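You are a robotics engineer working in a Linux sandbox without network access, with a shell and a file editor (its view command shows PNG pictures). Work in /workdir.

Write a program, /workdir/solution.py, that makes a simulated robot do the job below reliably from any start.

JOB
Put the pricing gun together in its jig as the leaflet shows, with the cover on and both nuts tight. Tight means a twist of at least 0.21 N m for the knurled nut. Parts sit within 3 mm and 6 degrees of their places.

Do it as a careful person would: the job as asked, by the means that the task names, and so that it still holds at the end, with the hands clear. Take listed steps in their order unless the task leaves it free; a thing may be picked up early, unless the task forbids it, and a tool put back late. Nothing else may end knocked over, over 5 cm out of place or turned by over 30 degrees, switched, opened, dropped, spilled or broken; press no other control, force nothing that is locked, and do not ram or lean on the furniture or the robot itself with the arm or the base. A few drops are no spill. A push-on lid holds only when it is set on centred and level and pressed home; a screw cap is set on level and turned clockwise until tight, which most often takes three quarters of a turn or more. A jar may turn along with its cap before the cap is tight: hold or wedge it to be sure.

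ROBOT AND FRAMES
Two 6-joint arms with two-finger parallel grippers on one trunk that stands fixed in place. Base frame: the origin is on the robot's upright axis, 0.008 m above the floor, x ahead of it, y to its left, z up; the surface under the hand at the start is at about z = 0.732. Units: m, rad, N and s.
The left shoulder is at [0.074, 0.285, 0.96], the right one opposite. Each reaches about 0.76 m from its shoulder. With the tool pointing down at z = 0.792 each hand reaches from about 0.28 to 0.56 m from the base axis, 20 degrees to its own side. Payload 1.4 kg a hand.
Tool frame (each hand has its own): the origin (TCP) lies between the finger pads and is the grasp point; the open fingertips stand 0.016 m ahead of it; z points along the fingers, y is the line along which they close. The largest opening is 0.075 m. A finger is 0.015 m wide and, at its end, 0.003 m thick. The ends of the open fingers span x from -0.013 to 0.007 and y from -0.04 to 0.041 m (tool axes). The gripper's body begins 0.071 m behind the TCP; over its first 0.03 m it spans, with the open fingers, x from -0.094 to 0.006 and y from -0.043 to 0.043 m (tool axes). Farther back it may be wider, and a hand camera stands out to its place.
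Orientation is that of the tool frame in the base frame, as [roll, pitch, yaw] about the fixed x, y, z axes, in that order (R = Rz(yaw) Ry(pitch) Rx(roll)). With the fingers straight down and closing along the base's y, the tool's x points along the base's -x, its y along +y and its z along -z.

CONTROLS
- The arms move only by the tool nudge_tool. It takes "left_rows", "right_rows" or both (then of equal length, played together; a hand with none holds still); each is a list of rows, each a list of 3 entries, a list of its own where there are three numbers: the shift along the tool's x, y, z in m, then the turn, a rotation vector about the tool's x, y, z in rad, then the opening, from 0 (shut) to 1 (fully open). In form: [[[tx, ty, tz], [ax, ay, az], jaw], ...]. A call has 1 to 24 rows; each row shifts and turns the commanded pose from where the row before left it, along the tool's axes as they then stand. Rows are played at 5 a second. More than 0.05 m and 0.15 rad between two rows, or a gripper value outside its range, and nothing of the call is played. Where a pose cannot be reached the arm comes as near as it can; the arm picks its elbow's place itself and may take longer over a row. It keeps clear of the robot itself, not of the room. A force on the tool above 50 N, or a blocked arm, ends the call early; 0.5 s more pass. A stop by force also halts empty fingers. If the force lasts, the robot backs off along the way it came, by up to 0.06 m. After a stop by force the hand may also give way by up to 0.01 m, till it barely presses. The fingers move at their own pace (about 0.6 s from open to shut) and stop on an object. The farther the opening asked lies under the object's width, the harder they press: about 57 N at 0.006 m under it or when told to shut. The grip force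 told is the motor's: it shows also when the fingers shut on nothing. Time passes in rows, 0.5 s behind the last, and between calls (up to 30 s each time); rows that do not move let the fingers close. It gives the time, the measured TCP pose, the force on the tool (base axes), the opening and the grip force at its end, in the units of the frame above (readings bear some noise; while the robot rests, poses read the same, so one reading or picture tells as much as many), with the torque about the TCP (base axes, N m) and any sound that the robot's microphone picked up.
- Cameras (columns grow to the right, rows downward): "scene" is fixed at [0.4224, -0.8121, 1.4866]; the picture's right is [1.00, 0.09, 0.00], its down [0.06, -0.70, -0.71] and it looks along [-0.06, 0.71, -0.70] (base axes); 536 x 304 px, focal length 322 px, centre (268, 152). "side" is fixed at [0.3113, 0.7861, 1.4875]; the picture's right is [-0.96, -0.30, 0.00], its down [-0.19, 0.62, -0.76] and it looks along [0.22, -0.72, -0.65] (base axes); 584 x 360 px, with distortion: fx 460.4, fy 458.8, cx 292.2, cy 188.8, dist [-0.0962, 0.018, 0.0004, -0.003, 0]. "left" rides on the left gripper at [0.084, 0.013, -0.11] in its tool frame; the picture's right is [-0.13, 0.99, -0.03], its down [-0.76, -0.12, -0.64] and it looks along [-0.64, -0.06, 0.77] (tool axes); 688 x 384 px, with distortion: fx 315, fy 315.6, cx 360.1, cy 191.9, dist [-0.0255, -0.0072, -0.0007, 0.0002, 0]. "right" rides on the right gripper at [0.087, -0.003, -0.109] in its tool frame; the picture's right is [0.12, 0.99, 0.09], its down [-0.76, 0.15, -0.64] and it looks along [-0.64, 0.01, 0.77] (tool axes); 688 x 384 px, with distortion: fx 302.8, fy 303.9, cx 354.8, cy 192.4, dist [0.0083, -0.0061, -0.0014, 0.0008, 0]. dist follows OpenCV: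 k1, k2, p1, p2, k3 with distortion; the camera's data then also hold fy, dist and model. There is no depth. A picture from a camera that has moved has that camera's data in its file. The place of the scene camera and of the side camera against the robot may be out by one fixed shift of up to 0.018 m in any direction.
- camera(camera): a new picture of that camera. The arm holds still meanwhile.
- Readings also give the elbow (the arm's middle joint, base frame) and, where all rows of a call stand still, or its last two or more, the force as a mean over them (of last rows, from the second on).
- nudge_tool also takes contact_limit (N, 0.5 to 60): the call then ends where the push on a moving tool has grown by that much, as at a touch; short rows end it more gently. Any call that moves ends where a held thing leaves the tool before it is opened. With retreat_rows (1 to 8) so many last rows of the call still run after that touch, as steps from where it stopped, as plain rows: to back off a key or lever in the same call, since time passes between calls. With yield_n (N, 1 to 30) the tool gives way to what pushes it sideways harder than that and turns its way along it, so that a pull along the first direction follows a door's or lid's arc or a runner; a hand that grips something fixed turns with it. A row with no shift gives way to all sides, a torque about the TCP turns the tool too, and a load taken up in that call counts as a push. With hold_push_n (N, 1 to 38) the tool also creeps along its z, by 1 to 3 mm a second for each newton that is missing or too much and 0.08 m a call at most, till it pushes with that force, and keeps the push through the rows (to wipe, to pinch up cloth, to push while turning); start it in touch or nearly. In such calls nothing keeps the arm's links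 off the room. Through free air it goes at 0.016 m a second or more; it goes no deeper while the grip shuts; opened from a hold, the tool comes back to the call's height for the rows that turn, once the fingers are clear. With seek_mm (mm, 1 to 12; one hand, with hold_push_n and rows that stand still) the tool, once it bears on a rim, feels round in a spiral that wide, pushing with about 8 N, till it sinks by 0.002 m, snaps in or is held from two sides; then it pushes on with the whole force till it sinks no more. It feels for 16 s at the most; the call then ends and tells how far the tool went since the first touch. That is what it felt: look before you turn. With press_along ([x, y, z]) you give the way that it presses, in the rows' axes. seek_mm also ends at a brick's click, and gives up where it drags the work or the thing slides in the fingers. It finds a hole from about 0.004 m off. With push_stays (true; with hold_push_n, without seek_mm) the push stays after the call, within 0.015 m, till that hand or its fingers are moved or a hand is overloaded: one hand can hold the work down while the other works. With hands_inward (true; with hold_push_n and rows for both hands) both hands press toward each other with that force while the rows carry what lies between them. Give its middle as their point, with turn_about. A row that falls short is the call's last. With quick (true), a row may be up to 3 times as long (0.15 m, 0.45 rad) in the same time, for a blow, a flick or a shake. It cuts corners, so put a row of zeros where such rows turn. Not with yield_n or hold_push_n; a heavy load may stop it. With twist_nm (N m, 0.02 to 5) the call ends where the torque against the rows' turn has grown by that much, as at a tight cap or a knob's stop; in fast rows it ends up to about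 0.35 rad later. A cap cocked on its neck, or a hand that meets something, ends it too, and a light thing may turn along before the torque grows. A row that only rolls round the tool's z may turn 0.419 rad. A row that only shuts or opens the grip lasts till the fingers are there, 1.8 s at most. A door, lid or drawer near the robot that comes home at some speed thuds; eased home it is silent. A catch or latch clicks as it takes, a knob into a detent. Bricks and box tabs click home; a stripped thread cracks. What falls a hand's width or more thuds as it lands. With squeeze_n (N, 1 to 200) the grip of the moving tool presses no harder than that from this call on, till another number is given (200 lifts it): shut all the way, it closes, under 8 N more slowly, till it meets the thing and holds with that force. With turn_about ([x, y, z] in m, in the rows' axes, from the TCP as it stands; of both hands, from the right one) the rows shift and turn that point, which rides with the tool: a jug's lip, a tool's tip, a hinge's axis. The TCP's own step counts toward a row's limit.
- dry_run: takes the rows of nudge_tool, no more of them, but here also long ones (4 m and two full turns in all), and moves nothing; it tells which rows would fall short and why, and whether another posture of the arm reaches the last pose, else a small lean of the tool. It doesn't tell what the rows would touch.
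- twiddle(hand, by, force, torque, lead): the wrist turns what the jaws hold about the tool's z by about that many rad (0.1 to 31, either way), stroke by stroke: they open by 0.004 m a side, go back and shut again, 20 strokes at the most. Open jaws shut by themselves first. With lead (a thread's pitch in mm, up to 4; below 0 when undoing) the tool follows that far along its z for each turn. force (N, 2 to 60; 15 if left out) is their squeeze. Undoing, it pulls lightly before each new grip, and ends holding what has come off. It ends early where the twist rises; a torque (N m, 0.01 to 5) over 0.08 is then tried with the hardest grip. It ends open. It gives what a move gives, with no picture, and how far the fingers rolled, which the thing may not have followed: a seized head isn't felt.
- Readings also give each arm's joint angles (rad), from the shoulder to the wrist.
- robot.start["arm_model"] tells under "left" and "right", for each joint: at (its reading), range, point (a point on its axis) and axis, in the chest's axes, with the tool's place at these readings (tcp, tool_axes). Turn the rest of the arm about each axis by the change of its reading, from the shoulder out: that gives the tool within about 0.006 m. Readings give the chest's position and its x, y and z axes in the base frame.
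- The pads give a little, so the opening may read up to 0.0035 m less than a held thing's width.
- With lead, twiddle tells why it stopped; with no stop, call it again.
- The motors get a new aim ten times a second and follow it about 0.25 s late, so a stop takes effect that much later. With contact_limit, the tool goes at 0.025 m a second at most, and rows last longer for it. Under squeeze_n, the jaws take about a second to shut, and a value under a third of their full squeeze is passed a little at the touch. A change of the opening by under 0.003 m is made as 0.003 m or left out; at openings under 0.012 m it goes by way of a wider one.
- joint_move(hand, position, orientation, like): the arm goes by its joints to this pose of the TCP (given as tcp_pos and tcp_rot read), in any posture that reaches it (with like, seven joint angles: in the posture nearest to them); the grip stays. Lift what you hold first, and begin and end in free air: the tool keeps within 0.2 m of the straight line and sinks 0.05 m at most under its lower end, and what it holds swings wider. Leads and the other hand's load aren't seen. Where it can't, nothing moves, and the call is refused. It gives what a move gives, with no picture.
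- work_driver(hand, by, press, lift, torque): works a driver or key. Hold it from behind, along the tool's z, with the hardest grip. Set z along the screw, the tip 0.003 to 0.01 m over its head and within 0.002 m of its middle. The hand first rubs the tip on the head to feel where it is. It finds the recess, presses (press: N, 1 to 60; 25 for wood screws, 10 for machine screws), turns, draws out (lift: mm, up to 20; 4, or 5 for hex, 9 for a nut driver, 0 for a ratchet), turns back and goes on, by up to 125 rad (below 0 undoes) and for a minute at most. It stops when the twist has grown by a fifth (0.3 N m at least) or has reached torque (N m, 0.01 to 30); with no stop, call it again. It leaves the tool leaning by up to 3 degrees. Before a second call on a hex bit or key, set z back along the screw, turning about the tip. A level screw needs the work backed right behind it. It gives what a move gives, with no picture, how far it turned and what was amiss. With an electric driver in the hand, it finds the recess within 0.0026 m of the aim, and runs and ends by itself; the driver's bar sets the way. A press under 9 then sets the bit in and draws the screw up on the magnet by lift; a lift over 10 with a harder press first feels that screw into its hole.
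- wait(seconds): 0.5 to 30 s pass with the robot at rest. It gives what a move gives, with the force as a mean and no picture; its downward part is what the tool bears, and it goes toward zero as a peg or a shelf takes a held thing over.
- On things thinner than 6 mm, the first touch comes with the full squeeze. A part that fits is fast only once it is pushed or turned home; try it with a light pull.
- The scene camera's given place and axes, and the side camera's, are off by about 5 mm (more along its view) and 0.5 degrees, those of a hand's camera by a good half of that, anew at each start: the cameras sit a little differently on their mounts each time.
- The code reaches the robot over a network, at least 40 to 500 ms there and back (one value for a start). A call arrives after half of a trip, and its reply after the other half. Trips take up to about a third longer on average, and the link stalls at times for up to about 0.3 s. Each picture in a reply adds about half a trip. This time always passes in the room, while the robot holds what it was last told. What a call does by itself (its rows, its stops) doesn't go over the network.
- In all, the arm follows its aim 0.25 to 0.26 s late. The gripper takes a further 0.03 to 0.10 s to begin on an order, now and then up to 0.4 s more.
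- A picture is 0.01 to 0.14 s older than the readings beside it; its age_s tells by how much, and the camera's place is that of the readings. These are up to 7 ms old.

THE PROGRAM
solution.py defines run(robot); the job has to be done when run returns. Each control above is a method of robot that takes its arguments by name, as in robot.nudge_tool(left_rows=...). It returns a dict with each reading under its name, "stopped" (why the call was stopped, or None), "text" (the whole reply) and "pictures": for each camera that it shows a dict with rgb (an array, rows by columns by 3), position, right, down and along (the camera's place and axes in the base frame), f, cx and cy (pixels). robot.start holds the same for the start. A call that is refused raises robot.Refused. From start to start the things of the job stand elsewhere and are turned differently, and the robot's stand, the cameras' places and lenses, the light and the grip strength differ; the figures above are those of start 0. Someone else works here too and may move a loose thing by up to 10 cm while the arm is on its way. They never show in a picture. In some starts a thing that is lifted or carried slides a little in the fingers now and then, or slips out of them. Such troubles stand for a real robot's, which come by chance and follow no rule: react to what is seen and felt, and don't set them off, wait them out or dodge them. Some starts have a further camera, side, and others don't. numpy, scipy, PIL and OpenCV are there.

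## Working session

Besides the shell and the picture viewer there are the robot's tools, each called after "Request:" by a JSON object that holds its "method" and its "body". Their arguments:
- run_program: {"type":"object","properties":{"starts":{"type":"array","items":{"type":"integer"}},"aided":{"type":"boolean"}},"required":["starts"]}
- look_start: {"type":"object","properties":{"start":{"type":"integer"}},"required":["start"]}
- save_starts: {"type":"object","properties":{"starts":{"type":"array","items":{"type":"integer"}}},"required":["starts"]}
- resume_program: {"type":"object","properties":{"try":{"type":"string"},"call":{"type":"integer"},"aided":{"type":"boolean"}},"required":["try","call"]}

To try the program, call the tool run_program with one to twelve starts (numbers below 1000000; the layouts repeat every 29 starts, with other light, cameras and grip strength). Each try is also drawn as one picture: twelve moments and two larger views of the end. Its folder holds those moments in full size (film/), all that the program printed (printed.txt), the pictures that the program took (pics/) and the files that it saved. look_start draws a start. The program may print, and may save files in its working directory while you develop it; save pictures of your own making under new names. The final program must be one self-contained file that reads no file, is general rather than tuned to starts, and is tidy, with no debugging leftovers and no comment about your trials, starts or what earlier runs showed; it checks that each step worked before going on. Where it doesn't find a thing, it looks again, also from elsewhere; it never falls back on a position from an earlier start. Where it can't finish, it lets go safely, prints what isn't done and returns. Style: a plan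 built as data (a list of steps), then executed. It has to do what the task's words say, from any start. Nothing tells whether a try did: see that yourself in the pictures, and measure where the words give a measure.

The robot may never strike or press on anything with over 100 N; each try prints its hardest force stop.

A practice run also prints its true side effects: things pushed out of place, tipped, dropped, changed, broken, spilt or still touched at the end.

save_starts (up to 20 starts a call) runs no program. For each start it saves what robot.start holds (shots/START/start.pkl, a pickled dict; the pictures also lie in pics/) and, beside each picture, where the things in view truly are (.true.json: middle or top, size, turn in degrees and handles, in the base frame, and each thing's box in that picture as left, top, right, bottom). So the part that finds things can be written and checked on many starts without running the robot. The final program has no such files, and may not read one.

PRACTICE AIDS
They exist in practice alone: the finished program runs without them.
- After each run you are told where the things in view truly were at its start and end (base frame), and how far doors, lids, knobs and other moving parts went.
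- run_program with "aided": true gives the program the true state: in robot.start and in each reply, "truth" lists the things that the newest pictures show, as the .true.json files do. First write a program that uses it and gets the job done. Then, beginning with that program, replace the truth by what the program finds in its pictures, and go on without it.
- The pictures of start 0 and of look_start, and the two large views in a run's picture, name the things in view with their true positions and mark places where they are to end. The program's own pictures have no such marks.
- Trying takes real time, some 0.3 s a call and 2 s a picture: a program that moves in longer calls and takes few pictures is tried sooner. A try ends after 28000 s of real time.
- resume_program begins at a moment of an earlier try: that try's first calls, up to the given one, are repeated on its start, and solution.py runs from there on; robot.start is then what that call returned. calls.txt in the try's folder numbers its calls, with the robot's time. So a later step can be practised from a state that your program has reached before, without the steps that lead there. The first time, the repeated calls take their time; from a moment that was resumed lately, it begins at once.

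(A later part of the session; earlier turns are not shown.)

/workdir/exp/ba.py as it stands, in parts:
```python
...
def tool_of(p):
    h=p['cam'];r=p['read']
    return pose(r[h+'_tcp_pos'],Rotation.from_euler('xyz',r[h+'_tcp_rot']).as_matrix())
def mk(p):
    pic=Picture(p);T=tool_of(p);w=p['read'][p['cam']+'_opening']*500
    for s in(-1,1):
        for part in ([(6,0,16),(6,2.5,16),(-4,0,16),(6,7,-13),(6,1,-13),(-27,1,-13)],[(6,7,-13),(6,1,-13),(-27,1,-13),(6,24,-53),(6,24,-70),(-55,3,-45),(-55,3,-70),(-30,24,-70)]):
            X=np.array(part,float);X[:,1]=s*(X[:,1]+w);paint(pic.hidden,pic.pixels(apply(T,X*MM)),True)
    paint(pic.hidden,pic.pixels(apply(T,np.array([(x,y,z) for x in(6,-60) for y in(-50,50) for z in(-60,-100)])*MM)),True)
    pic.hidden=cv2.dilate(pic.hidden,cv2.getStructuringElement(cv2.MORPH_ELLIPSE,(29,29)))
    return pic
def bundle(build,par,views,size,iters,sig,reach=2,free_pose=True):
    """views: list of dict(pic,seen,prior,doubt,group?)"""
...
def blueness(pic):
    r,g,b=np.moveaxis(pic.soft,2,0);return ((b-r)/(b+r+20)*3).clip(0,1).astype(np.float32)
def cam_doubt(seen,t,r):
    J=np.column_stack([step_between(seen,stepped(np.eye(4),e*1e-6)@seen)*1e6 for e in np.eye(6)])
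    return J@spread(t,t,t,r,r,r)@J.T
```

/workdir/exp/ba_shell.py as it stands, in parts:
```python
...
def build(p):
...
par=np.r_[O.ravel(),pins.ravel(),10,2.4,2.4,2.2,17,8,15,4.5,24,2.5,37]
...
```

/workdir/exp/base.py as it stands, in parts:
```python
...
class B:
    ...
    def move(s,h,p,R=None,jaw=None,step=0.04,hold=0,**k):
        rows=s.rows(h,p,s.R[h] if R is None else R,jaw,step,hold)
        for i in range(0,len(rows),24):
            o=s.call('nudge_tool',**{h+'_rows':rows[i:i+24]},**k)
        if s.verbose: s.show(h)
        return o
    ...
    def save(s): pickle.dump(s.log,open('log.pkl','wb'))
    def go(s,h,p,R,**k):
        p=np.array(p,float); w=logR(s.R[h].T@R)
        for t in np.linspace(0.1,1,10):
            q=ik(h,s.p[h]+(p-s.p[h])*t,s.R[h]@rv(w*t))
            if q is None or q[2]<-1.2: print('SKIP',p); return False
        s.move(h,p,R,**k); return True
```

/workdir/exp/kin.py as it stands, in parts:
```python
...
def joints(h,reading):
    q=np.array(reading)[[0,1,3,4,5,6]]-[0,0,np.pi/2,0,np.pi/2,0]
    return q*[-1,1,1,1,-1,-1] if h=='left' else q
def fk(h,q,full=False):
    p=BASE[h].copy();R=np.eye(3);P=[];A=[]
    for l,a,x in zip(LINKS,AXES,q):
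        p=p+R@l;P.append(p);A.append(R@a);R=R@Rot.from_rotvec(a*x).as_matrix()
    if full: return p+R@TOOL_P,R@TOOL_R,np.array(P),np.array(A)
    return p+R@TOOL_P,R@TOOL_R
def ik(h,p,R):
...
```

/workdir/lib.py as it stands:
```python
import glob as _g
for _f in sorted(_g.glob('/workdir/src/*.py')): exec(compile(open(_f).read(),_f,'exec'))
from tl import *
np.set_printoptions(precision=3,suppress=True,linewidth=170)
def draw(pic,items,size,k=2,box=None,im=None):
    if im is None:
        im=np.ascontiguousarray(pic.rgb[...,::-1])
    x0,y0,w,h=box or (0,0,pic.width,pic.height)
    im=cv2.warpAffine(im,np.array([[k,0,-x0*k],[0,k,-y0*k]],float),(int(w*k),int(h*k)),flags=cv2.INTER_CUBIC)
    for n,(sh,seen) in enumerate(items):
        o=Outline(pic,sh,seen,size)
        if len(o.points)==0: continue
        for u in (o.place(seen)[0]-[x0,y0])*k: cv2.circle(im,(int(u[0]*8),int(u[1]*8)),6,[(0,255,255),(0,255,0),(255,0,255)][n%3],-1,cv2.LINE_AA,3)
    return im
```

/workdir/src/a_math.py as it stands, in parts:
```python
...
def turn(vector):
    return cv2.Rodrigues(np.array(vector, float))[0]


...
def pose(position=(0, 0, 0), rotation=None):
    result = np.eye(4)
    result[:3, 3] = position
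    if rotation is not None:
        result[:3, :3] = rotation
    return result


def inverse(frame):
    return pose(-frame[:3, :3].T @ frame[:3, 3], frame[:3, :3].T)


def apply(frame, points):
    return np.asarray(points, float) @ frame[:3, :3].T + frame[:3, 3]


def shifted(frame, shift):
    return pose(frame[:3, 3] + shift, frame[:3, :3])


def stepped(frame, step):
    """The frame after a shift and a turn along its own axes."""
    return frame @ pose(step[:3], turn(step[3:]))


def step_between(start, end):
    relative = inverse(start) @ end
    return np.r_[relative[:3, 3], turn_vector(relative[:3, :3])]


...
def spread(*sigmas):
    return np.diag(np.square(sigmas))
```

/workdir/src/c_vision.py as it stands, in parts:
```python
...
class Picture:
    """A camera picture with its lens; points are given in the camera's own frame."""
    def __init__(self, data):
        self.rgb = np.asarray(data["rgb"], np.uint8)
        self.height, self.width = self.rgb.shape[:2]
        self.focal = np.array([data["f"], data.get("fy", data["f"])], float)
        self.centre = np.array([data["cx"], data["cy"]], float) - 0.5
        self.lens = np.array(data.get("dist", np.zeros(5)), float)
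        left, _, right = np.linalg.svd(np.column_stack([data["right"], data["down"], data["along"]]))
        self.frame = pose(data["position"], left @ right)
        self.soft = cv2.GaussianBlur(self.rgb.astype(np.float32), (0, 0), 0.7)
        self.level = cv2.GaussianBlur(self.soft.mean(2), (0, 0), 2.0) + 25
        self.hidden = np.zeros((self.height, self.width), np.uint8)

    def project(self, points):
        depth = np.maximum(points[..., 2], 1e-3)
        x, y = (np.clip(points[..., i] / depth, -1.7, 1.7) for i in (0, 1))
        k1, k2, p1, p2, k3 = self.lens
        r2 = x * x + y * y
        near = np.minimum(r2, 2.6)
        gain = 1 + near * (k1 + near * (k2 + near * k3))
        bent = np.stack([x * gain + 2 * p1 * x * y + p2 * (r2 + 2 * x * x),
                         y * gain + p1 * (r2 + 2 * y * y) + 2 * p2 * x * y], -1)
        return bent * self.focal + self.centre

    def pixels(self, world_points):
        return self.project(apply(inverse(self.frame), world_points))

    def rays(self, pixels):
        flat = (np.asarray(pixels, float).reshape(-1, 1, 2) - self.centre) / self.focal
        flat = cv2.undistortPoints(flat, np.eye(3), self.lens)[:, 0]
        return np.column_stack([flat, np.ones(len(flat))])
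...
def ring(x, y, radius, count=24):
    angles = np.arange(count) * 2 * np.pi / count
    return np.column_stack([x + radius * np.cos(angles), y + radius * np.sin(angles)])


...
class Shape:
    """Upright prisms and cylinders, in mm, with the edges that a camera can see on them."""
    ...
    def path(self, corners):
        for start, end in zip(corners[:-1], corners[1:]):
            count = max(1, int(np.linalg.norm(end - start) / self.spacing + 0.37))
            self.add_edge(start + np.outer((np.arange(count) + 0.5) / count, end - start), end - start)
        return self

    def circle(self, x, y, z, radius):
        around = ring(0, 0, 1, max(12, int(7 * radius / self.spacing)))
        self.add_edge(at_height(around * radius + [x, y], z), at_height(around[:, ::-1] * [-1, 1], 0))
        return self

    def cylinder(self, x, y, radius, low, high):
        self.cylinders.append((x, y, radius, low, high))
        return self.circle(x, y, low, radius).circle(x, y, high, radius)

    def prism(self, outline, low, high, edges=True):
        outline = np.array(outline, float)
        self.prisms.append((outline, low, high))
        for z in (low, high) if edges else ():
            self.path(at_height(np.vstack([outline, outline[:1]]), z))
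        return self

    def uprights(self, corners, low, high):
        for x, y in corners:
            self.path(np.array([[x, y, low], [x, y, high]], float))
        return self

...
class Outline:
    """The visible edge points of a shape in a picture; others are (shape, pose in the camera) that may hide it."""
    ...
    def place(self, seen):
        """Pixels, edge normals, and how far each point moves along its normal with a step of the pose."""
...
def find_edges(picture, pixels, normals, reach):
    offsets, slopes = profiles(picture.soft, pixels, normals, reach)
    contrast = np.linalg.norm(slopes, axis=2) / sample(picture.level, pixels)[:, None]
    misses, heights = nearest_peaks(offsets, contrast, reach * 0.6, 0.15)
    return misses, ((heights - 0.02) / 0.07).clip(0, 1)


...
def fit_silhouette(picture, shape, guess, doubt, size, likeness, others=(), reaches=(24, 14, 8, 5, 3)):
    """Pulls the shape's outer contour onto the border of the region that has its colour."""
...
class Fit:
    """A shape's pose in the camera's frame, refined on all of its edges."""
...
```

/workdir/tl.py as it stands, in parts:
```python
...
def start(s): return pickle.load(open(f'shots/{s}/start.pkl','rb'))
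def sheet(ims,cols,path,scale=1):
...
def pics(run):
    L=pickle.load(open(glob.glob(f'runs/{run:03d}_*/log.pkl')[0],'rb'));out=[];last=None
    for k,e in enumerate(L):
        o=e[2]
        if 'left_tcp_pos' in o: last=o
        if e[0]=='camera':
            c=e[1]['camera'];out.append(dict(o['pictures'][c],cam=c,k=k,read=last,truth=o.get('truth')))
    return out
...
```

```bash
cd /workdir && export OMP_NUM_THREADS=1 OPENBLAS_NUM_THREADS=1
cat > exp/ba_parts.py <<'E'
from ba import *
import ba_shell
spar,V=pickle.load(open('v/shell_ba2.pkl','rb'))
from kin import *
OFF={'left':np.array([-1.016,0.436,0.067,0.262,-2.39,4.286])*DEG,'right':np.array([-1.206,1.214,-0.993,2.027,-2.189,-0.944])*DEG}
MO={'left':np.r_[np.array([-2.106,-0.133,1.884])*MM,np.array([0.382,-0.172,0.012])*DEG],'right':np.r_[np.array([1.531,0.128,-5.044])*MM,np.array([-0.357,0.034,0.005])*DEG]}
P=pics(5);Q=pics(4)
SW=pose([0.483,-0.083,0.741],turn([0,0,-92.3*DEG]));shell=ba_shell.build(spar)
def campose(p,pic):
    h=p['cam'];q=joints(h,p['read'][h+'_joint angles'])
    F=shifted(pose(*fk(h,q+OFF[h]))@stepped(inverse(tool_of(p))@pic.frame,MO[h]),[.0037,-.0005,.0004])
    g=inverse(F)@SW;d=cam_doubt(g,0.003,0.008)
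    f=Fit(pic,shell,fit_silhouette(pic,shell,g,d,MM,blueness(pic),reaches=(8,5,3)),g,d,MM)
    return SW@inverse(f.seen) if f.count>60 else F
def run(name,build,par,sig,ps,W,like):
    views=[]
    for p in ps:
        pic=mk(p);seen=inverse(campose(p,pic))@W;d=cam_doubt(seen,0.002,0.005)+spread(0,0,0,*([0.02]*3 if name=='head' else [0,0,.02]))
        views.append(dict(pic=pic,seen=fit_silhouette(pic,build(np.array(par,float)),seen,d,MM,like(pic).astype(np.float32),reaches=(8,5,3,3)),prior=seen,doubt=d))
    for reach in (3,2,1.5): par,sg=bundle(build,par,views,MM,3,np.array(sig),reach=reach)
    print(name,par.round(2).tolist(),[round(float(v.get('med',9)),2) for v in views])
    out=[]
    for v in views[:2]:
        c=v['pic'].project(apply(v['seen'],[0,0,.01]));w={'trig':320,'cover':500}.get(name,130)
        out.append(draw(v['pic'],[(build(par),v['seen'])],MM,450/w,(c[0]-w/2,c[1]-w*.4,w,w*.8)))
    return out
def dark(pic): return (1-pic.soft.mean(2)/120).clip(0,1)
def red(pic): r,g,b=np.moveaxis(pic.soft,2,0);return ((r-g)/(r+g+20)*2).clip(0,1)
def purple(pic): r,g,b=np.moveaxis(pic.soft,2,0);return ((b-g)/(b+g+20)*3).clip(0,1)
def tube(p): return Shape(1.5).cylinder(0,0,p[0],0,p[1]).circle(0,0,p[1],p[2])
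ims=[]
ims+=run('feed',tube,[15.3,21.15,2.8],[1,.01,1],[P[i] for i in(18,20,17,11,22)],pose([.381,-.32,.741]),lambda p:(p.soft.mean(2)/200))[1:]
ims+=run('guide',tube,[7.68,21.15,2.8],[.01,.01,1],[P[i] for i in(19,18,22)],pose([.34,-.393,.741]),lambda p:(p.soft.mean(2)/100))[:1]
ims+=run('ink',tube,[6.58,21.15,2.8],[.01,.01,1],[P[i] for i in(16,10,3,2)],pose([.553,-.267,.741]),purple)[:1]
ims+=run('nut',tube,[11.8,13.3,2.8],[1,1,1],[P[i] for i in(17,11,18,22,26,27)],pose([.427,-.279,.741]),dark)
ims+=run('roll',lambda p:tube(p).circle(0,0,p[1],p[3]),[23.5,21.15,8.8,11.3],[.01,1,1,1],[P[i] for i in(20,18,12,13,8,9)],pose([.363,-.187,.741]),red)[:1]
def head(p):
    O=np.array([(-1,-1),(1,-1),(1,1),(-1,1)])*p[:2]
    return Shape(1.5).prism(O,0,21.15).uprights(O,0,21.15).circle(p[2],p[3],21.15,p[4]).circle(p[5],p[6],21.15,p[7]).circle(p[8],p[9],21.15,p[10])
ims+=run('head',head,[14.45,17.35,0,9.6,2.8,0,-9.6,3.,7.5,11,4],[1,.01]+[2]*9,[P[i] for i in(7,6,8,26,27,30,32,33,10,5)],pose([.6,.05,.748],turn([0,16*DEG,0])@turn([0,0,65*DEG]))@pose([0,0,-.0106]),dark)
T=(np.array([(349,1108),(368,1143),(468,1155),(648,1124),(900,1140),(1085,1143),(1113,1110),(1100,1080),(860,1072),(520,1058),(380,1073)],float)-[731,1107])/[5.09,-5.09]
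Hs=(np.array([(386,1107),(497,1105)],float)-[731,1107])/[5.09,-5.09]
R=turn([0,0,-6*DEG])[:2,:2]
def trig(p):
    O=p[:22].reshape(-1,2)
    return Shape(2).prism(O,0,21.15).circle(*p[22:24],21.15,p[26]).circle(*p[24:26],21.15,p[27])
ims+=run('trig',trig,np.r_[(T@R.T).ravel(),(Hs@R.T).ravel(),3.4,2.8],[2]*28,[P[i] for i in(31,32,0,1,33,34,36,4)]+[Q[5],Q[6],Q[8]],pose([.454,.132,.741],turn([0,0,66*DEG])),red)
def cover(p):
    return Shape(3).prism(p[:38].reshape(-1,2),0,p[38]).circle(*p[39:41],p[38],p[43]).circle(*p[41:43],p[38],p[44])
ims+=run('cover',cover,np.r_[spar[:38],18.3,spar[54:58],3,3],[.1]*38+[1]*7,[P[i] for i in(34,36,35,33,5,6,7,9)],pose([.287,.044,.741],turn([0,0,-103*DEG])),blueness)
sheet(ims,4,'v/a.png')
E
python3 exp/ba_parts.py
```

```text
feed [15.2, 21.15, 2.8] [0.1, 0.19, 0.15, 0.25, 0.2]
guide [7.68, 21.15, 2.88] [0.17, 0.16, 0.29]
ink [6.57, 21.14, 2.71] [0.18, 0.14, 0.15, 0.13]
nut [11.63, 12.4, 2.76] [0.49, 0.4, 0.38, 0.32, 0.25, 0.18]
roll [23.52, 20.05, 8.62, 11.32] [0.09, 0.12, 0.13, 0.12, 0.14, 0.17]
head [14.29, 17.34, 0.58, 9.97, 2.45, -0.87, -9.51, 1.18, 7.09, 8.47, 4.37] [0.1, 0.12, 0.08, 0.16, 0.18, 0.13, 0.24, 0.24, 0.11, 0.09]
trig [-74.57, 7.95, -70.95, 0.48, -53.72, -3.39, -17.2, -1.33, 23.92, -8.32, 67.68, -13.55, 75.21, -8.76, 73.63, -1.41, 26.19, 4.74, -37.76, 13.74, -69.0, 14.16, -67.03, 7.04, -45.88, 5.2, 3.29, 2.69] [0.12, 0.29, 0.13, 0.08, 0.28, 0.17, 0.19, 0.1, 0.15, 0.08, 0.09]
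cover [11.69, 2.61, 21.84, 10.53, 114.18, 8.58, 125.65, 16.53, 127.52, 33.73, 117.99, 43.37, 27.48, 47.24, 10.03, 60.64, -11.12, 68.33, -34.15, 67.34, -78.36, 54.89, -111.14, 31.86, -126.47, 1.1, -127.48, -32.65, -119.0, -56.6, -107.38, -66.37, -69.0, -68.35, -30.26, -52.86, 0.25, -33.81, 17.76, -53.51, 2.9, 96.81, 25.89, 2.86, 2.75] [0.09, 0.12, 0.11, 0.12, 0.06, 0.04, 0.05, 0.05]
```

View /workdir/v/a.png

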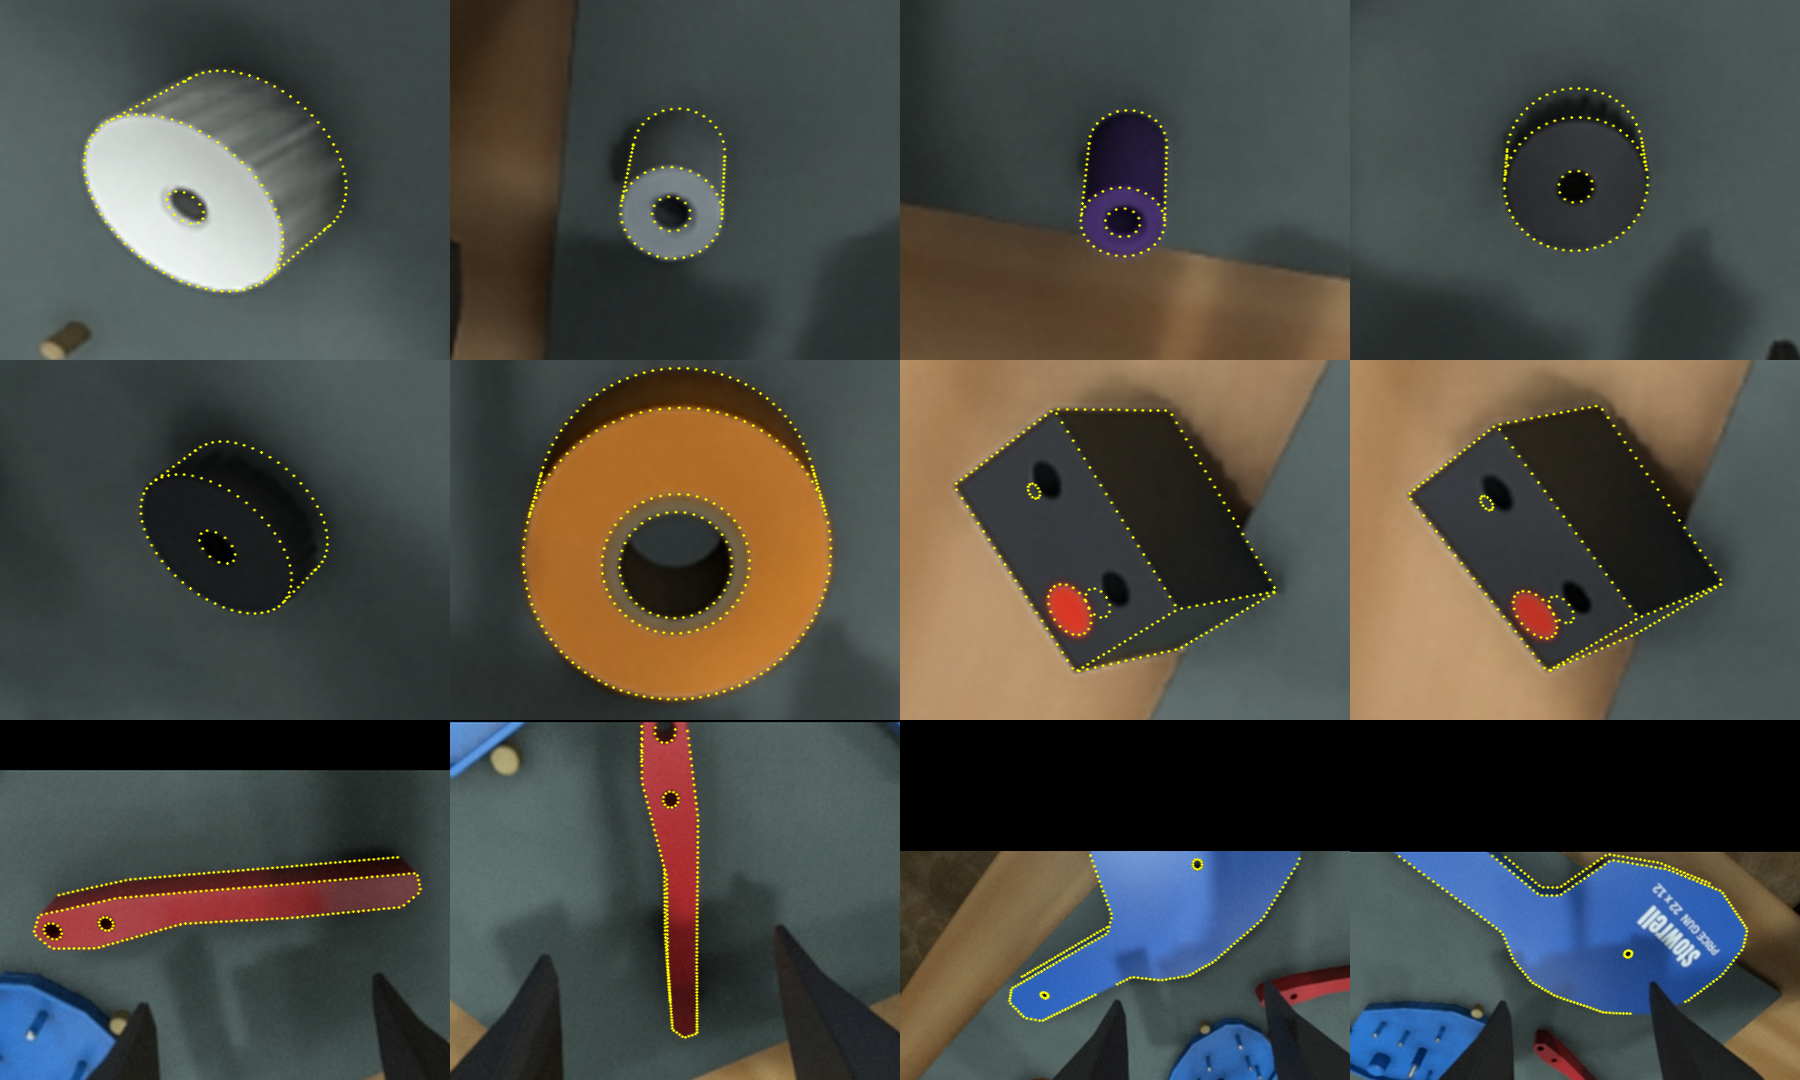

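```bash
cd /workdir && export OMP_NUM_THREADS=1 OPENBLAS_NUM_THREADS=1; sed -i "s/\[14.45,17.35,0,9.6,2.8,0,-9.6,3.,7.5,11,4\]/[14.45,17.35,-5,9.6,2.8,-5,-9.6,3.,7.1,8.5,4.3]/; s/run('nut',tube,\[11.8,13.3,2.8\],\[1,1,1\]/run('nut',lambda p:Shape(1.5).cylinder(0,0,p[0],p[1],13.35).circle(0,0,13.35,p[2]),[11.8,3,2.8],[1,1,1]/" exp/ba_parts.py; python3 exp/ba_parts.py | grep -E "^(nut|head)"
cat > exp/ba_fing.py <<'E'
from ba import *
def fingers(p,w,hand):
    s=Shape(1.5)
    xf,zt,t0,y1,z1,y2,z2,xb,zb,xc,yc,y0,zr,z3,z4=p
    for side in(-1,1):
        f=lambda l:np.array([(x,side*(y+w),z) for x,y,z in l])
        rack=(side==1)==(hand=='left')
        s.path(f([(xc,yc,-30),(xb,y0,zb),(xf,y0,zt),(xf,t0,zt),(xf,y1,z1),(xf,y2,z2),(xf,y2,z4 if rack else z3),(xf-10,y2,z4 if rack else z3)]))
        if rack: s.path(f([(xf,-14,zr),(xf,-30,zr)]))
    return s
par=np.array([6,15,2.5,6.8,-13,23,-53,-4,15,-38,3,0,-62,-61,-69.])
if __name__=='__main__':
    views=[]
    for s in range(32):
        st=start(s)
        for h in HANDS: views.append(dict(st['pictures'][h],cam=h,read=st))
    views+=[p for p in pics(5)[21:24]+pics(6)[-8:] if p['read'][p['cam']+'_opening']>0.02]
    V=[]
    for p in views:
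        pic=Picture(p);seen=inverse(pic.frame)@tool_of(p);w=p['read'][p['cam']+'_opening']*500
        V.append(dict(pic=pic,seen=seen,prior=seen,doubt=cam_doubt(seen,0.0025,0.005),w=w,h=p['cam']))
    n=len(par);par0=par.copy()
    for it in range(9):
        H=np.eye(n)/9;g=-H@(par-par0);back=[]
        for v in V:
            sh=fingers(par,v['w'],v['h']);pic=v['pic']
            if it in(0,3): v['seen']=Fit(pic,sh,v['prior'],v['prior'],v['doubt'],MM,reaches=(14,10,7,5,3)).seen
            o=Outline(pic,sh,v['seen'],MM);px,nr,J=o.place(v['seen']);reach=4 if it<4 else 2;m,w=find_edges(pic,px,nr,reach)
            Jp=np.column_stack([np.sum((fingers(par+1e-5*e,v['w'],v['h']).points[o.index]*MM-o.points)*J[:,:3],1)*1e5 for e in np.eye(n)])
            w=w/(1+(m/(0.4*reach))**2)**2/0.64;S=np.linalg.inv(v['doubt'])
            A=J.T@(J*w[:,None])+S;Bm=J.T@(Jp*w[:,None]);a=J.T@(w*m)-S@step_between(v['prior'],v['seen'])
            H+=Jp.T@(Jp*w[:,None])-Bm.T@np.linalg.solve(A,Bm);g+=Jp.T@(w*m)-Bm.T@np.linalg.solve(A,a);back.append((v,A,Bm,a));v['med']=np.median(abs(m));v['A']=A
        d=np.linalg.solve(H,g);par=par+d
        for v,A,Bm,a in back: v['seen']=stepped(v['seen'],np.linalg.solve(A,a-Bm@d))
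    print(par.round(2).tolist(),np.sqrt(np.diag(np.linalg.inv(H))).round(2));print(np.array([v['med'] for v in V]).round(2))
    E=np.array([step_between(inverse(v['prior']),inverse(v['seen'])) for v in V])*np.r_[[1e3]*3,[1/DEG]*3]
    print(E[:64].std(0),E[:64].mean(0));print(E[[0,1,8,9]+list(range(64,len(E)))].round(2));print(np.sqrt(np.diag(np.linalg.inv(V[0]['A'])))*1e3)
    sheet([draw(V[i]['pic'],[(fingers(par,V[i]['w'],V[i]['h']),V[i]['seen'])],MM,1.8,(100,100,520,260)) for i in(0,13,20,66)],2,'v/b.png')
E
python3 exp/ba_fing.py
```

```text
nut [11.5, 1.32, 2.71] [0.52, 0.32, 0.37, 0.31, 0.27, 0.25]
head [14.28, 17.34, -4.72, 9.61, 2.69, -4.76, -9.75, 2.7, 7.07, 8.45, 4.38] [0.1, 0.12, 0.09, 0.15, 0.15, 0.12, 0.19, 0.22, 0.11, 0.1]
[7.98, 12.04, 1.8, 6.64, -14.84, 22.23, -52.52, -5.6, 11.08, -39.73, 0.78, -0.63, -63.18, -62.52, -69.48] [0.32 0.35 0.08 0.08 0.34 0.11 0.3  0.34 0.36 0.5  0.07 0.05 0.29 0.29 0.29]
[0.21 1.06 0.13 0.24 0.44 0.24 0.17 0.16 0.91 0.74 0.13 0.19 0.73 0.89 0.19 0.19 0.11 0.82 0.82 0.84 0.52 0.18 0.24 0.7  0.2  0.23 0.16 0.92 0.93 0.52 0.55 0.86 0.6
 0.15 0.17 0.57 0.17 0.22 0.7  0.42 0.13 0.13 0.14 0.81 0.91 0.59 0.18 0.67 0.33 0.31 0.29 0.55 0.11 0.27 0.24 0.9  0.23 0.16 0.23 0.17 0.59 0.17 0.12 0.22 0.13 0.38
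 0.2  0.98 0.64 0.15 0.73 0.65 0.36]
[1.754 1.42  2.459 0.207 0.196 0.276] [ 0.428 -0.065  0.082  0.07   0.044  0.04 ]
[[-3.25 -0.14 -0.42  0.41 -0.2  -0.02]
 [ 1.4  -0.45 -1.66 -0.06  0.11  0.13]
 [-1.49 -0.13 -0.59 -0.15 -0.21 -0.34]
 [ 1.06 -0.49  0.53 -0.81  0.52  0.96]
 [ 1.17  0.45 -4.81 -0.2   0.06  0.1 ]
 [ 1.11 -0.97 -0.71 -0.4   0.11  0.32]
 [ 1.27 -0.11  0.98 -0.21 -0.01  0.15]
 [-1.06  0.32 -0.43 -0.15 -0.24 -0.35]
 [-1.4   0.42  0.43 -0.12 -0.16 -0.36]
 [-1.92  0.79  1.93  0.06  0.04 -0.27]
 [ 0.86 -0.69  0.56 -0.91  0.53  0.92]
 [ 0.19 -0.7   1.65 -0.96  1.01  0.55]
 [-0.12  0.15  3.61 -0.49  1.09  0.15]]
[0.083 0.079 0.111 1.695 2.099 3.071]
```

View /workdir/v/b.png

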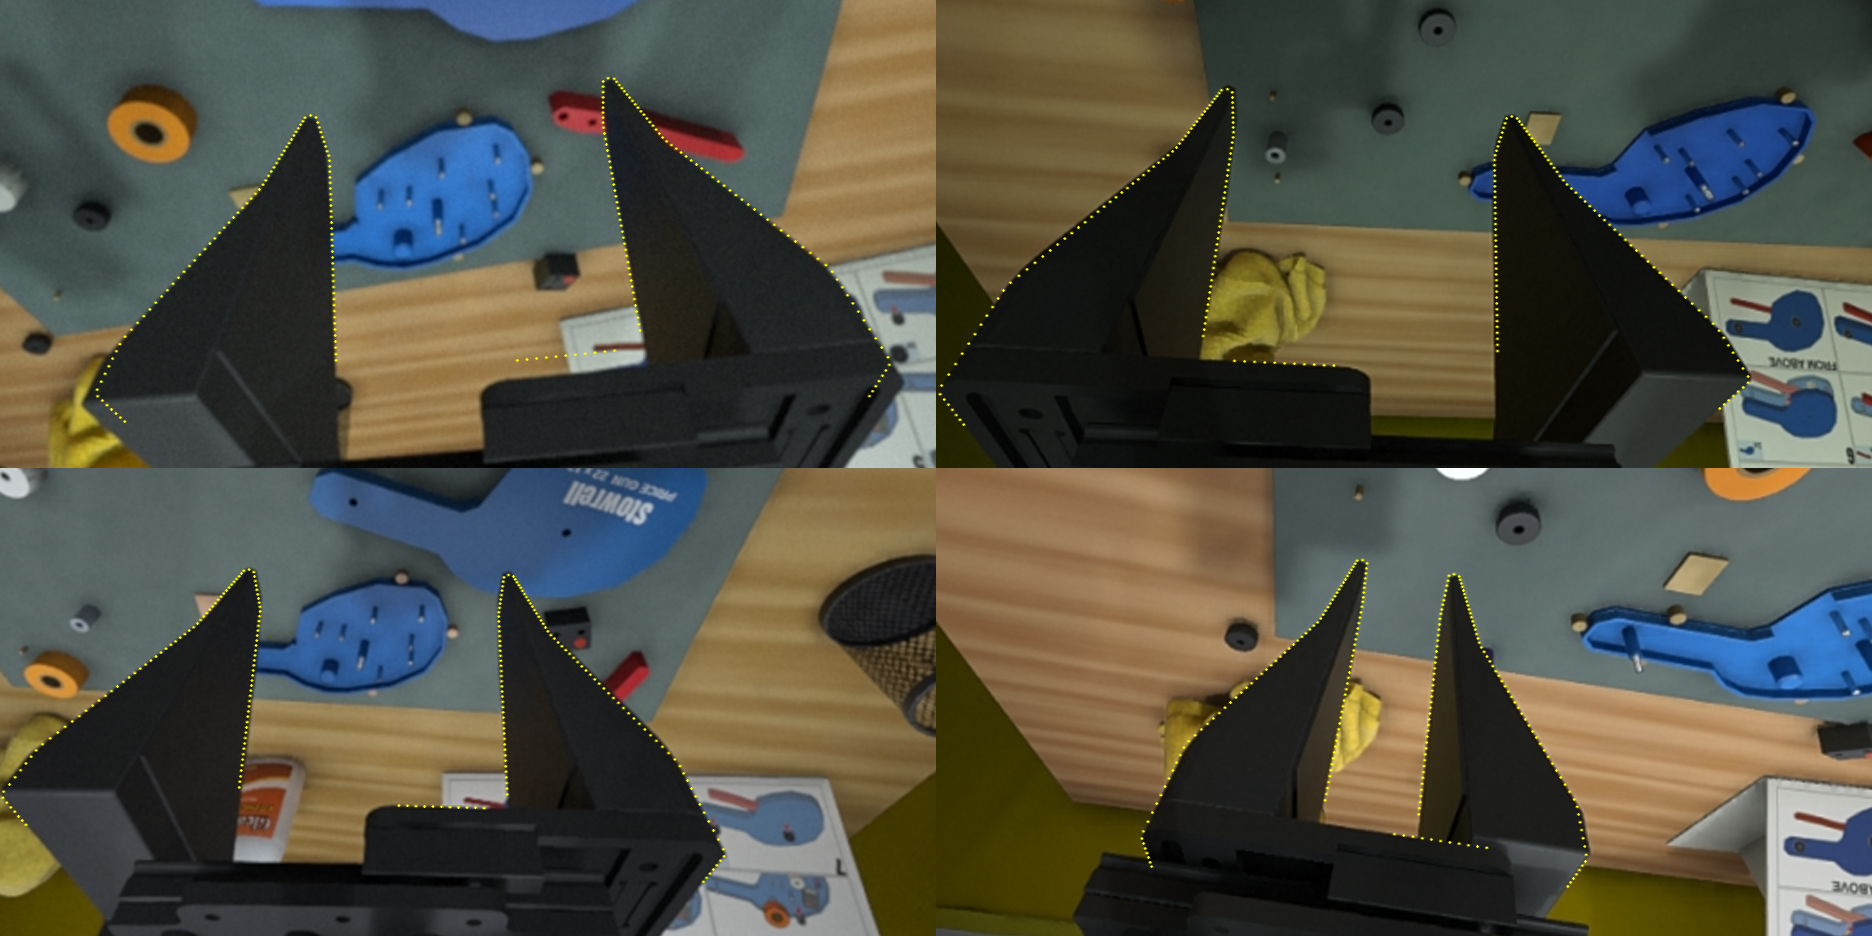

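```bash
cd /workdir && export OMP_NUM_THREADS=1 OPENBLAS_NUM_THREADS=1; python3 - <<'E'
s=open('src/c_vision.py').read()
s=s.replace("""        self.hidden = np.zeros((self.height, self.width), np.uint8)

""","""        self.hidden = np.zeros((self.height, self.width), np.uint8)
        self.maps = {}

    def edge_maps(self, blur):
        \"\"\"For eight directions, how clearly an edge runs at or near each pixel.\"\"\"
        if blur not in self.maps and blur == 0:
            right, down = (cv2.Sobel(self.soft, cv2.CV_32F, i, 1 - i, scale=1 / 8) for i in (1, 0))
            xx, xy, yy = (np.einsum("ijk,ijk->ij", a, b) for a, b in ((right, right), (right, down), (down, down)))
            slopes = np.sqrt(np.abs([xx * float(c * c) + xy * float(2 * c * s) + yy * float(s * s)
                                     for c, s in ring(0, 0, 1, 16)[:8]])) / self.level
            clear = np.maximum(slopes - np.roll(slopes, 4, 0) - 0.015, 0)
            self.maps[0] = clear / (clear + 0.07)
        elif blur not in self.maps:
            disc = cv2.getStructuringElement(cv2.MORPH_ELLIPSE, (2 * (blur // 2) + 1,) * 2)
            self.maps[blur] = np.array([cv2.GaussianBlur(cv2.dilate(m, disc), (0, 0), blur * 0.7)
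                                        for m in self.edge_maps(0)])
        return self.maps[blur]

""")
s+='''
def search(picture, shape, guess, doubt, size, others=()):
    """Poses near the guess at which the shape's edges lie on edges of the picture, the best first."""
    outline = Outline(picture, shape, guess, size, others)
    if len(outline.points) < 8:
        return [guess]
    random = np.random.default_rng(0)
    chosen = random.permutation(len(outline.points))[:220]
    pixels, normals, _ = (values[chosen] for values in outline.place(guess))
    direction = np.round(np.arctan2(normals[:, 1], normals[:, 0]) * 8 / np.pi).astype(int) % 8
    root = np.linalg.cholesky(doubt)
    flow = np.array([(picture.project(apply(stepped(guess, 1e-3 * step), outline.points[chosen])) - pixels).ravel()
                     for step in root.T]) * 1e3
    sway, modes = np.linalg.eigh(flow @ flow.T / len(pixels))
    sway = np.sqrt(np.maximum(sway, 1e-9))
    flow = (modes.T @ flow).astype(np.float32)

    def merits(tries, blur):
        spots = (pixels + 0.5 + (tries.astype(np.float32) @ flow).reshape(len(tries), -1, 2)).astype(np.int32)
        hits = picture.edge_maps(blur)[direction, spots[..., 1].clip(0, picture.height - 1),
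                                       spots[..., 0].clip(0, picture.width - 1)]
        return hits.mean(1) - 0.003 * np.sum(tries ** 2, 1)

    tries = random.normal(size=(2500, 6)) * np.where(sway > 2, 1.4, 0.5)
    for blur in (8, 4, 4, 2, 2, 0, 0)[0 if sway[-1] > 10 else 2 if sway[-1] > 4 else 4:]:
        best = tries[np.argsort(-merits(tries, blur))[:200]]
        leaders = []
        while len(best) and len(leaders) < 10:
            leaders.append(best[0])
            best = best[np.linalg.norm((best - best[0]) * sway, axis=1) > max(blur, 2.0)]
        jitter = np.minimum(0.6, max(blur, 1.2) * 0.6 / sway)
        tries = np.vstack([leaders, np.repeat(leaders, 70, 0) + random.normal(size=(70 * len(leaders), 6)) * jitter])
    return [stepped(guess, root @ modes @ leader) for leader in leaders]


def locate(picture, shape, guess, doubt, size, others=()):
    """The best fit of a shape near a guess, whose error has the covariance doubt."""
    stiffness = np.linalg.inv(doubt)

    def merit(fit):
        step = step_between(guess, fit.seen)
        return fit.support - 0.004 * step @ stiffness @ step

    starts = search(picture, shape, guess, doubt, size, others)[:3]
    return max((Fit(picture, shape, start, guess, doubt, size, others) for start in starts), key=merit)

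'''
open('src/c_vision.py','w').write(s)
s=open('exp/ba_fing.py').read()
s=s.replace("Fit(pic,sh,v['prior'],v['prior'],v['doubt'],MM,reaches=(14,10,7,5,3)).seen","locate(pic,sh,v['prior'],v['doubt'],MM).seen;pic.maps={}").replace("reach=4 if it<4 else 2","reach=3 if it<4 else 2")
s=s.replace("H=np.eye(n)/9;","H=np.eye(n)/9;H[1,1]=1e4;").replace("[6,15,2.5,","[6,15.7,2.5,")
open('exp/ba_fing.py','w').write(s)
E
time python3 exp/ba_fing.py
```

```text
[6.72, 15.7, 2.44, 7.36, -11.49, 22.99, -48.99, -6.62, 13.48, -43.33, 1.29, -0.38, -56.79, -55.67, -63.78] [0.32 0.01 0.06 0.07 0.12 0.09 0.12 0.33 0.19 0.39 0.06 0.05 0.11 0.12 0.13]
[0.19 0.19 0.13 0.19 0.17 0.21 0.18 0.24 0.32 0.26 0.15 0.2  0.21 0.25 0.24 0.25 0.16 0.22 0.15 0.17 0.19 0.17 0.17 0.19 0.21 0.22 0.22 0.2  0.33 0.26 0.21 0.28 0.18
 0.18 0.14 0.16 0.31 0.29 0.19 0.17 0.12 0.17 0.35 0.29 0.17 0.2  0.12 0.14 0.18 0.18 0.18 0.21 0.23 0.23 0.27 0.32 0.15 0.13 0.2  0.16 0.16 0.16 0.17 0.23 0.28 0.13
 0.35 0.17 0.13 0.14 0.17 0.15 0.21]
[1.766 1.635 3.272 0.144 0.131 0.15 ] [ 0.544 -0.945  1.086  0.052 -0.006  0.005]
[[-3.06 -1.81  1.69  0.32 -0.27 -0.05]
 [ 1.67 -1.17 -3.23 -0.36 -0.02  0.13]
 [-1.92 -0.   -0.72  0.04 -0.03 -0.13]
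 [ 2.33  1.07  2.62 -0.09  0.19 -0.06]
 [ 1.45 -1.21 -2.52 -0.24  0.03  0.11]
 [ 1.63 -1.28 -1.68 -0.22 -0.11  0.11]
 [ 1.12 -1.86  2.42 -0.16  0.15  0.1 ]
 [-1.3   0.66 -2.05 -0.17 -0.16 -0.1 ]
 [-1.65  0.32 -0.91 -0.05 -0.04 -0.09]
 [-1.87 -0.25  1.52  0.12  0.   -0.23]
 [ 2.3   1.22  1.48 -0.2   0.1  -0.  ]
 [ 2.76  0.92  3.21 -0.02  0.08 -0.06]
 [ 2.21  0.25  5.41 -0.    0.21 -0.02]]
[0.08  0.09  0.137 1.823 2.129 3.178]
real	0m12.313s
user	0m11.236s
sys	0m1.083s
```

```bash
cd /workdir && export OMP_NUM_THREADS=1 OPENBLAS_NUM_THREADS=1; cat >> exp/ba_fing.py <<'E'
    print(E[:64:2].mean(0),E[1:64:2].mean(0))
    for i,ref in ((65,64),(66,64),(68,67),(69,67),(71,70),(72,70)):
        v=V[i];w=v['w'];dy=0;pic=v['pic']
        for reach in (6,4,3,2,2):
            seen=stepped(V[ref]['seen'],[0,dy*MM,0,0,0,0])
            o=Outline(pic,fingers(par,w,v['h']),seen,MM);px,nr,J=o.place(seen);m,wt=find_edges(pic,px,nr,reach)
            A=np.column_stack([J[:,1]*np.sign(fingers(par,w+.1,v['h']).points[o.index,1]-o.points[:,1]*1e3),J[:,1]])*MM;wt=wt/(1+(m/reach*2)**2)
            d=np.linalg.lstsq(A*wt[:,None],m*wt,rcond=None)[0];w+=d[0];dy+=d[1]
        print(v['h'],v['w']*2,w*2,dy,np.median(abs(m)))
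E
python3 exp/ba_fing.py | tail -7
```

```text
[ 0.208 -1.081  1.481  0.076 -0.037 -0.006] [ 0.88  -0.809  0.692  0.028  0.026  0.016]
right 45.1 45.237191352989754 -0.04067257190125367 0.18297922611236572
right 23.0 23.46684359234969 -0.05765962559217226 0.1453125774860382
left 50.0 50.15901046614382 0.042133253981960016 0.2554350942373276
left 25.0 25.25080044687504 0.07365178522589558 0.3571292608976364
right 50.0 50.22643124471433 0.008653396089927773 0.313066303730011
right 25.0 25.26813264800139 -0.015188023585911465 0.32849903404712677
```

```bash
cd /workdir && export OMP_NUM_THREADS=1 OPENBLAS_NUM_THREADS=1; cat exp/kin.py exp/base.py > solution.py; cat >> solution.py <<'E'
def run(robot):
    b=B(robot)
    try:
        h='right'
        b.go('left',[0.3,0.35,0.95],down(0,0.2))
        b.go(h,[0.5,-0.1,0.84],down(0.4,0.35))
        for i in range(6): b.move(h,b.p[h]+[0.00002,0,0])
        for i in range(6): b.move(h,b.p[h]+[0,0,-0.0002])
        for i in range(8): b.move(h,b.p[h]+[0,0,-0.0005])
        for i in range(8): b.move(h,b.p[h]+[0,0,-0.001],step=0.000101)
        for i in range(8): b.move(h,b.p[h]+[0,0,-0.001],step=0.000251)
        for i in range(8): b.move(h,b.p[h]+[0,0,-0.001])
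        for i in range(8): b.move(h,b.p[h]+[-0.0004,0.0009,0],step=0.000101)
        for i in range(8): b.move(h,b.p[h]-[-0.0004,0.0009,0],step=0.000101)
    finally: b.save()
E
cat > exp/jl.py <<'E'
import sys; sys.path.insert(0,'.')
from tl import *
from kin import *
from base import *
np.set_printoptions(precision=1,suppress=True,linewidth=170)
L=pickle.load(open(glob.glob(f'runs/{int(sys.argv[1]):03d}_*/log.pkl')[0],'rb'));h='right'
for k,e in enumerate(L[2:]):
    o=e[2];p,R=e[3][h]
    print(k,len(e[1][h+'_rows']),(np.array(o[h+'_tcp_pos'])-p)*1e3,((joints(h,o[h+'_joint angles'])-ik(h,p,R))*1e3).round().astype(int),o[h+'_contact_force'])
E
```

```text
(no output)
```

Request:
{"method": "run_program", "body": {"starts": [0], "aided": true}}

```text
start 0: the program ran to its end; ended at 104 s after 62 calls; force stops 0; side effects: none; picture: runs/007_start0/film.png
truly, at the start (base frame, m): price label roll middle [0.363, -0.187, 0.751], turned -55.0 degrees; guide roller middle [0.34, -0.393, 0.751], turned 67.0 degrees; feed wheel middle [0.381, -0.32, 0.751], turned -53.0 degrees; ink roller middle [0.553, -0.267, 0.751], turned -139.0 degrees; print head middle [0.6, 0.05, 0.748], turned 65.0 degrees; trigger lever middle [0.454, 0.132, 0.751], turned 66.0 degrees; pricing gun cover middle [0.287, 0.044, 0.75], turned -103.0 degrees; knurled nut middle [0.427, -0.279, 0.747], turned 95.0 degrees; knurled nut middle [0.571, -0.447, 0.739], turned 139.0 degrees; pricing gun parts board middle [0.422, -0.079, 0.741], turned -92.0 degrees; pricing gun shell middle [0.483, -0.083, 0.76], turned -92.0 degrees
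truly, at the end (base frame, m): price label roll middle [0.363, -0.187, 0.751], turned -55.0 degrees; guide roller middle [0.34, -0.393, 0.751], turned 67.0 degrees; feed wheel middle [0.381, -0.32, 0.751], turned -53.0 degrees; ink roller middle [0.553, -0.267, 0.751], turned -139.0 degrees; print head middle [0.6, 0.05, 0.748], turned 65.0 degrees; trigger lever middle [0.454, 0.132, 0.751], turned 66.0 degrees; pricing gun cover middle [0.287, 0.044, 0.75], turned -103.0 degrees; knurled nut middle [0.427, -0.279, 0.747], turned 95.0 degrees; knurled nut middle [0.571, -0.447, 0.739], turned 139.0 degrees; pricing gun shell middle [0.483, -0.083, 0.76], turned -92.0 degrees; pricing gun parts board middle [0.422, -0.079, 0.741], turned -92.0 degrees; pen pot middle [0.752, -0.237, 0.781], turned -53.0 degrees; yellow t-shirt middle [0.72, -0.433, 0.769], its own corners (two of the hem, then the upper outer ends) [[0.636, -0.42, 0.734], [0.728, -0.406, 0.734], [0.732, -0.535, 0.733], [0.665, -0.356, 0.733]], the middle of its top edge [0.805, -0.506, 0.739], 17% lying open
```

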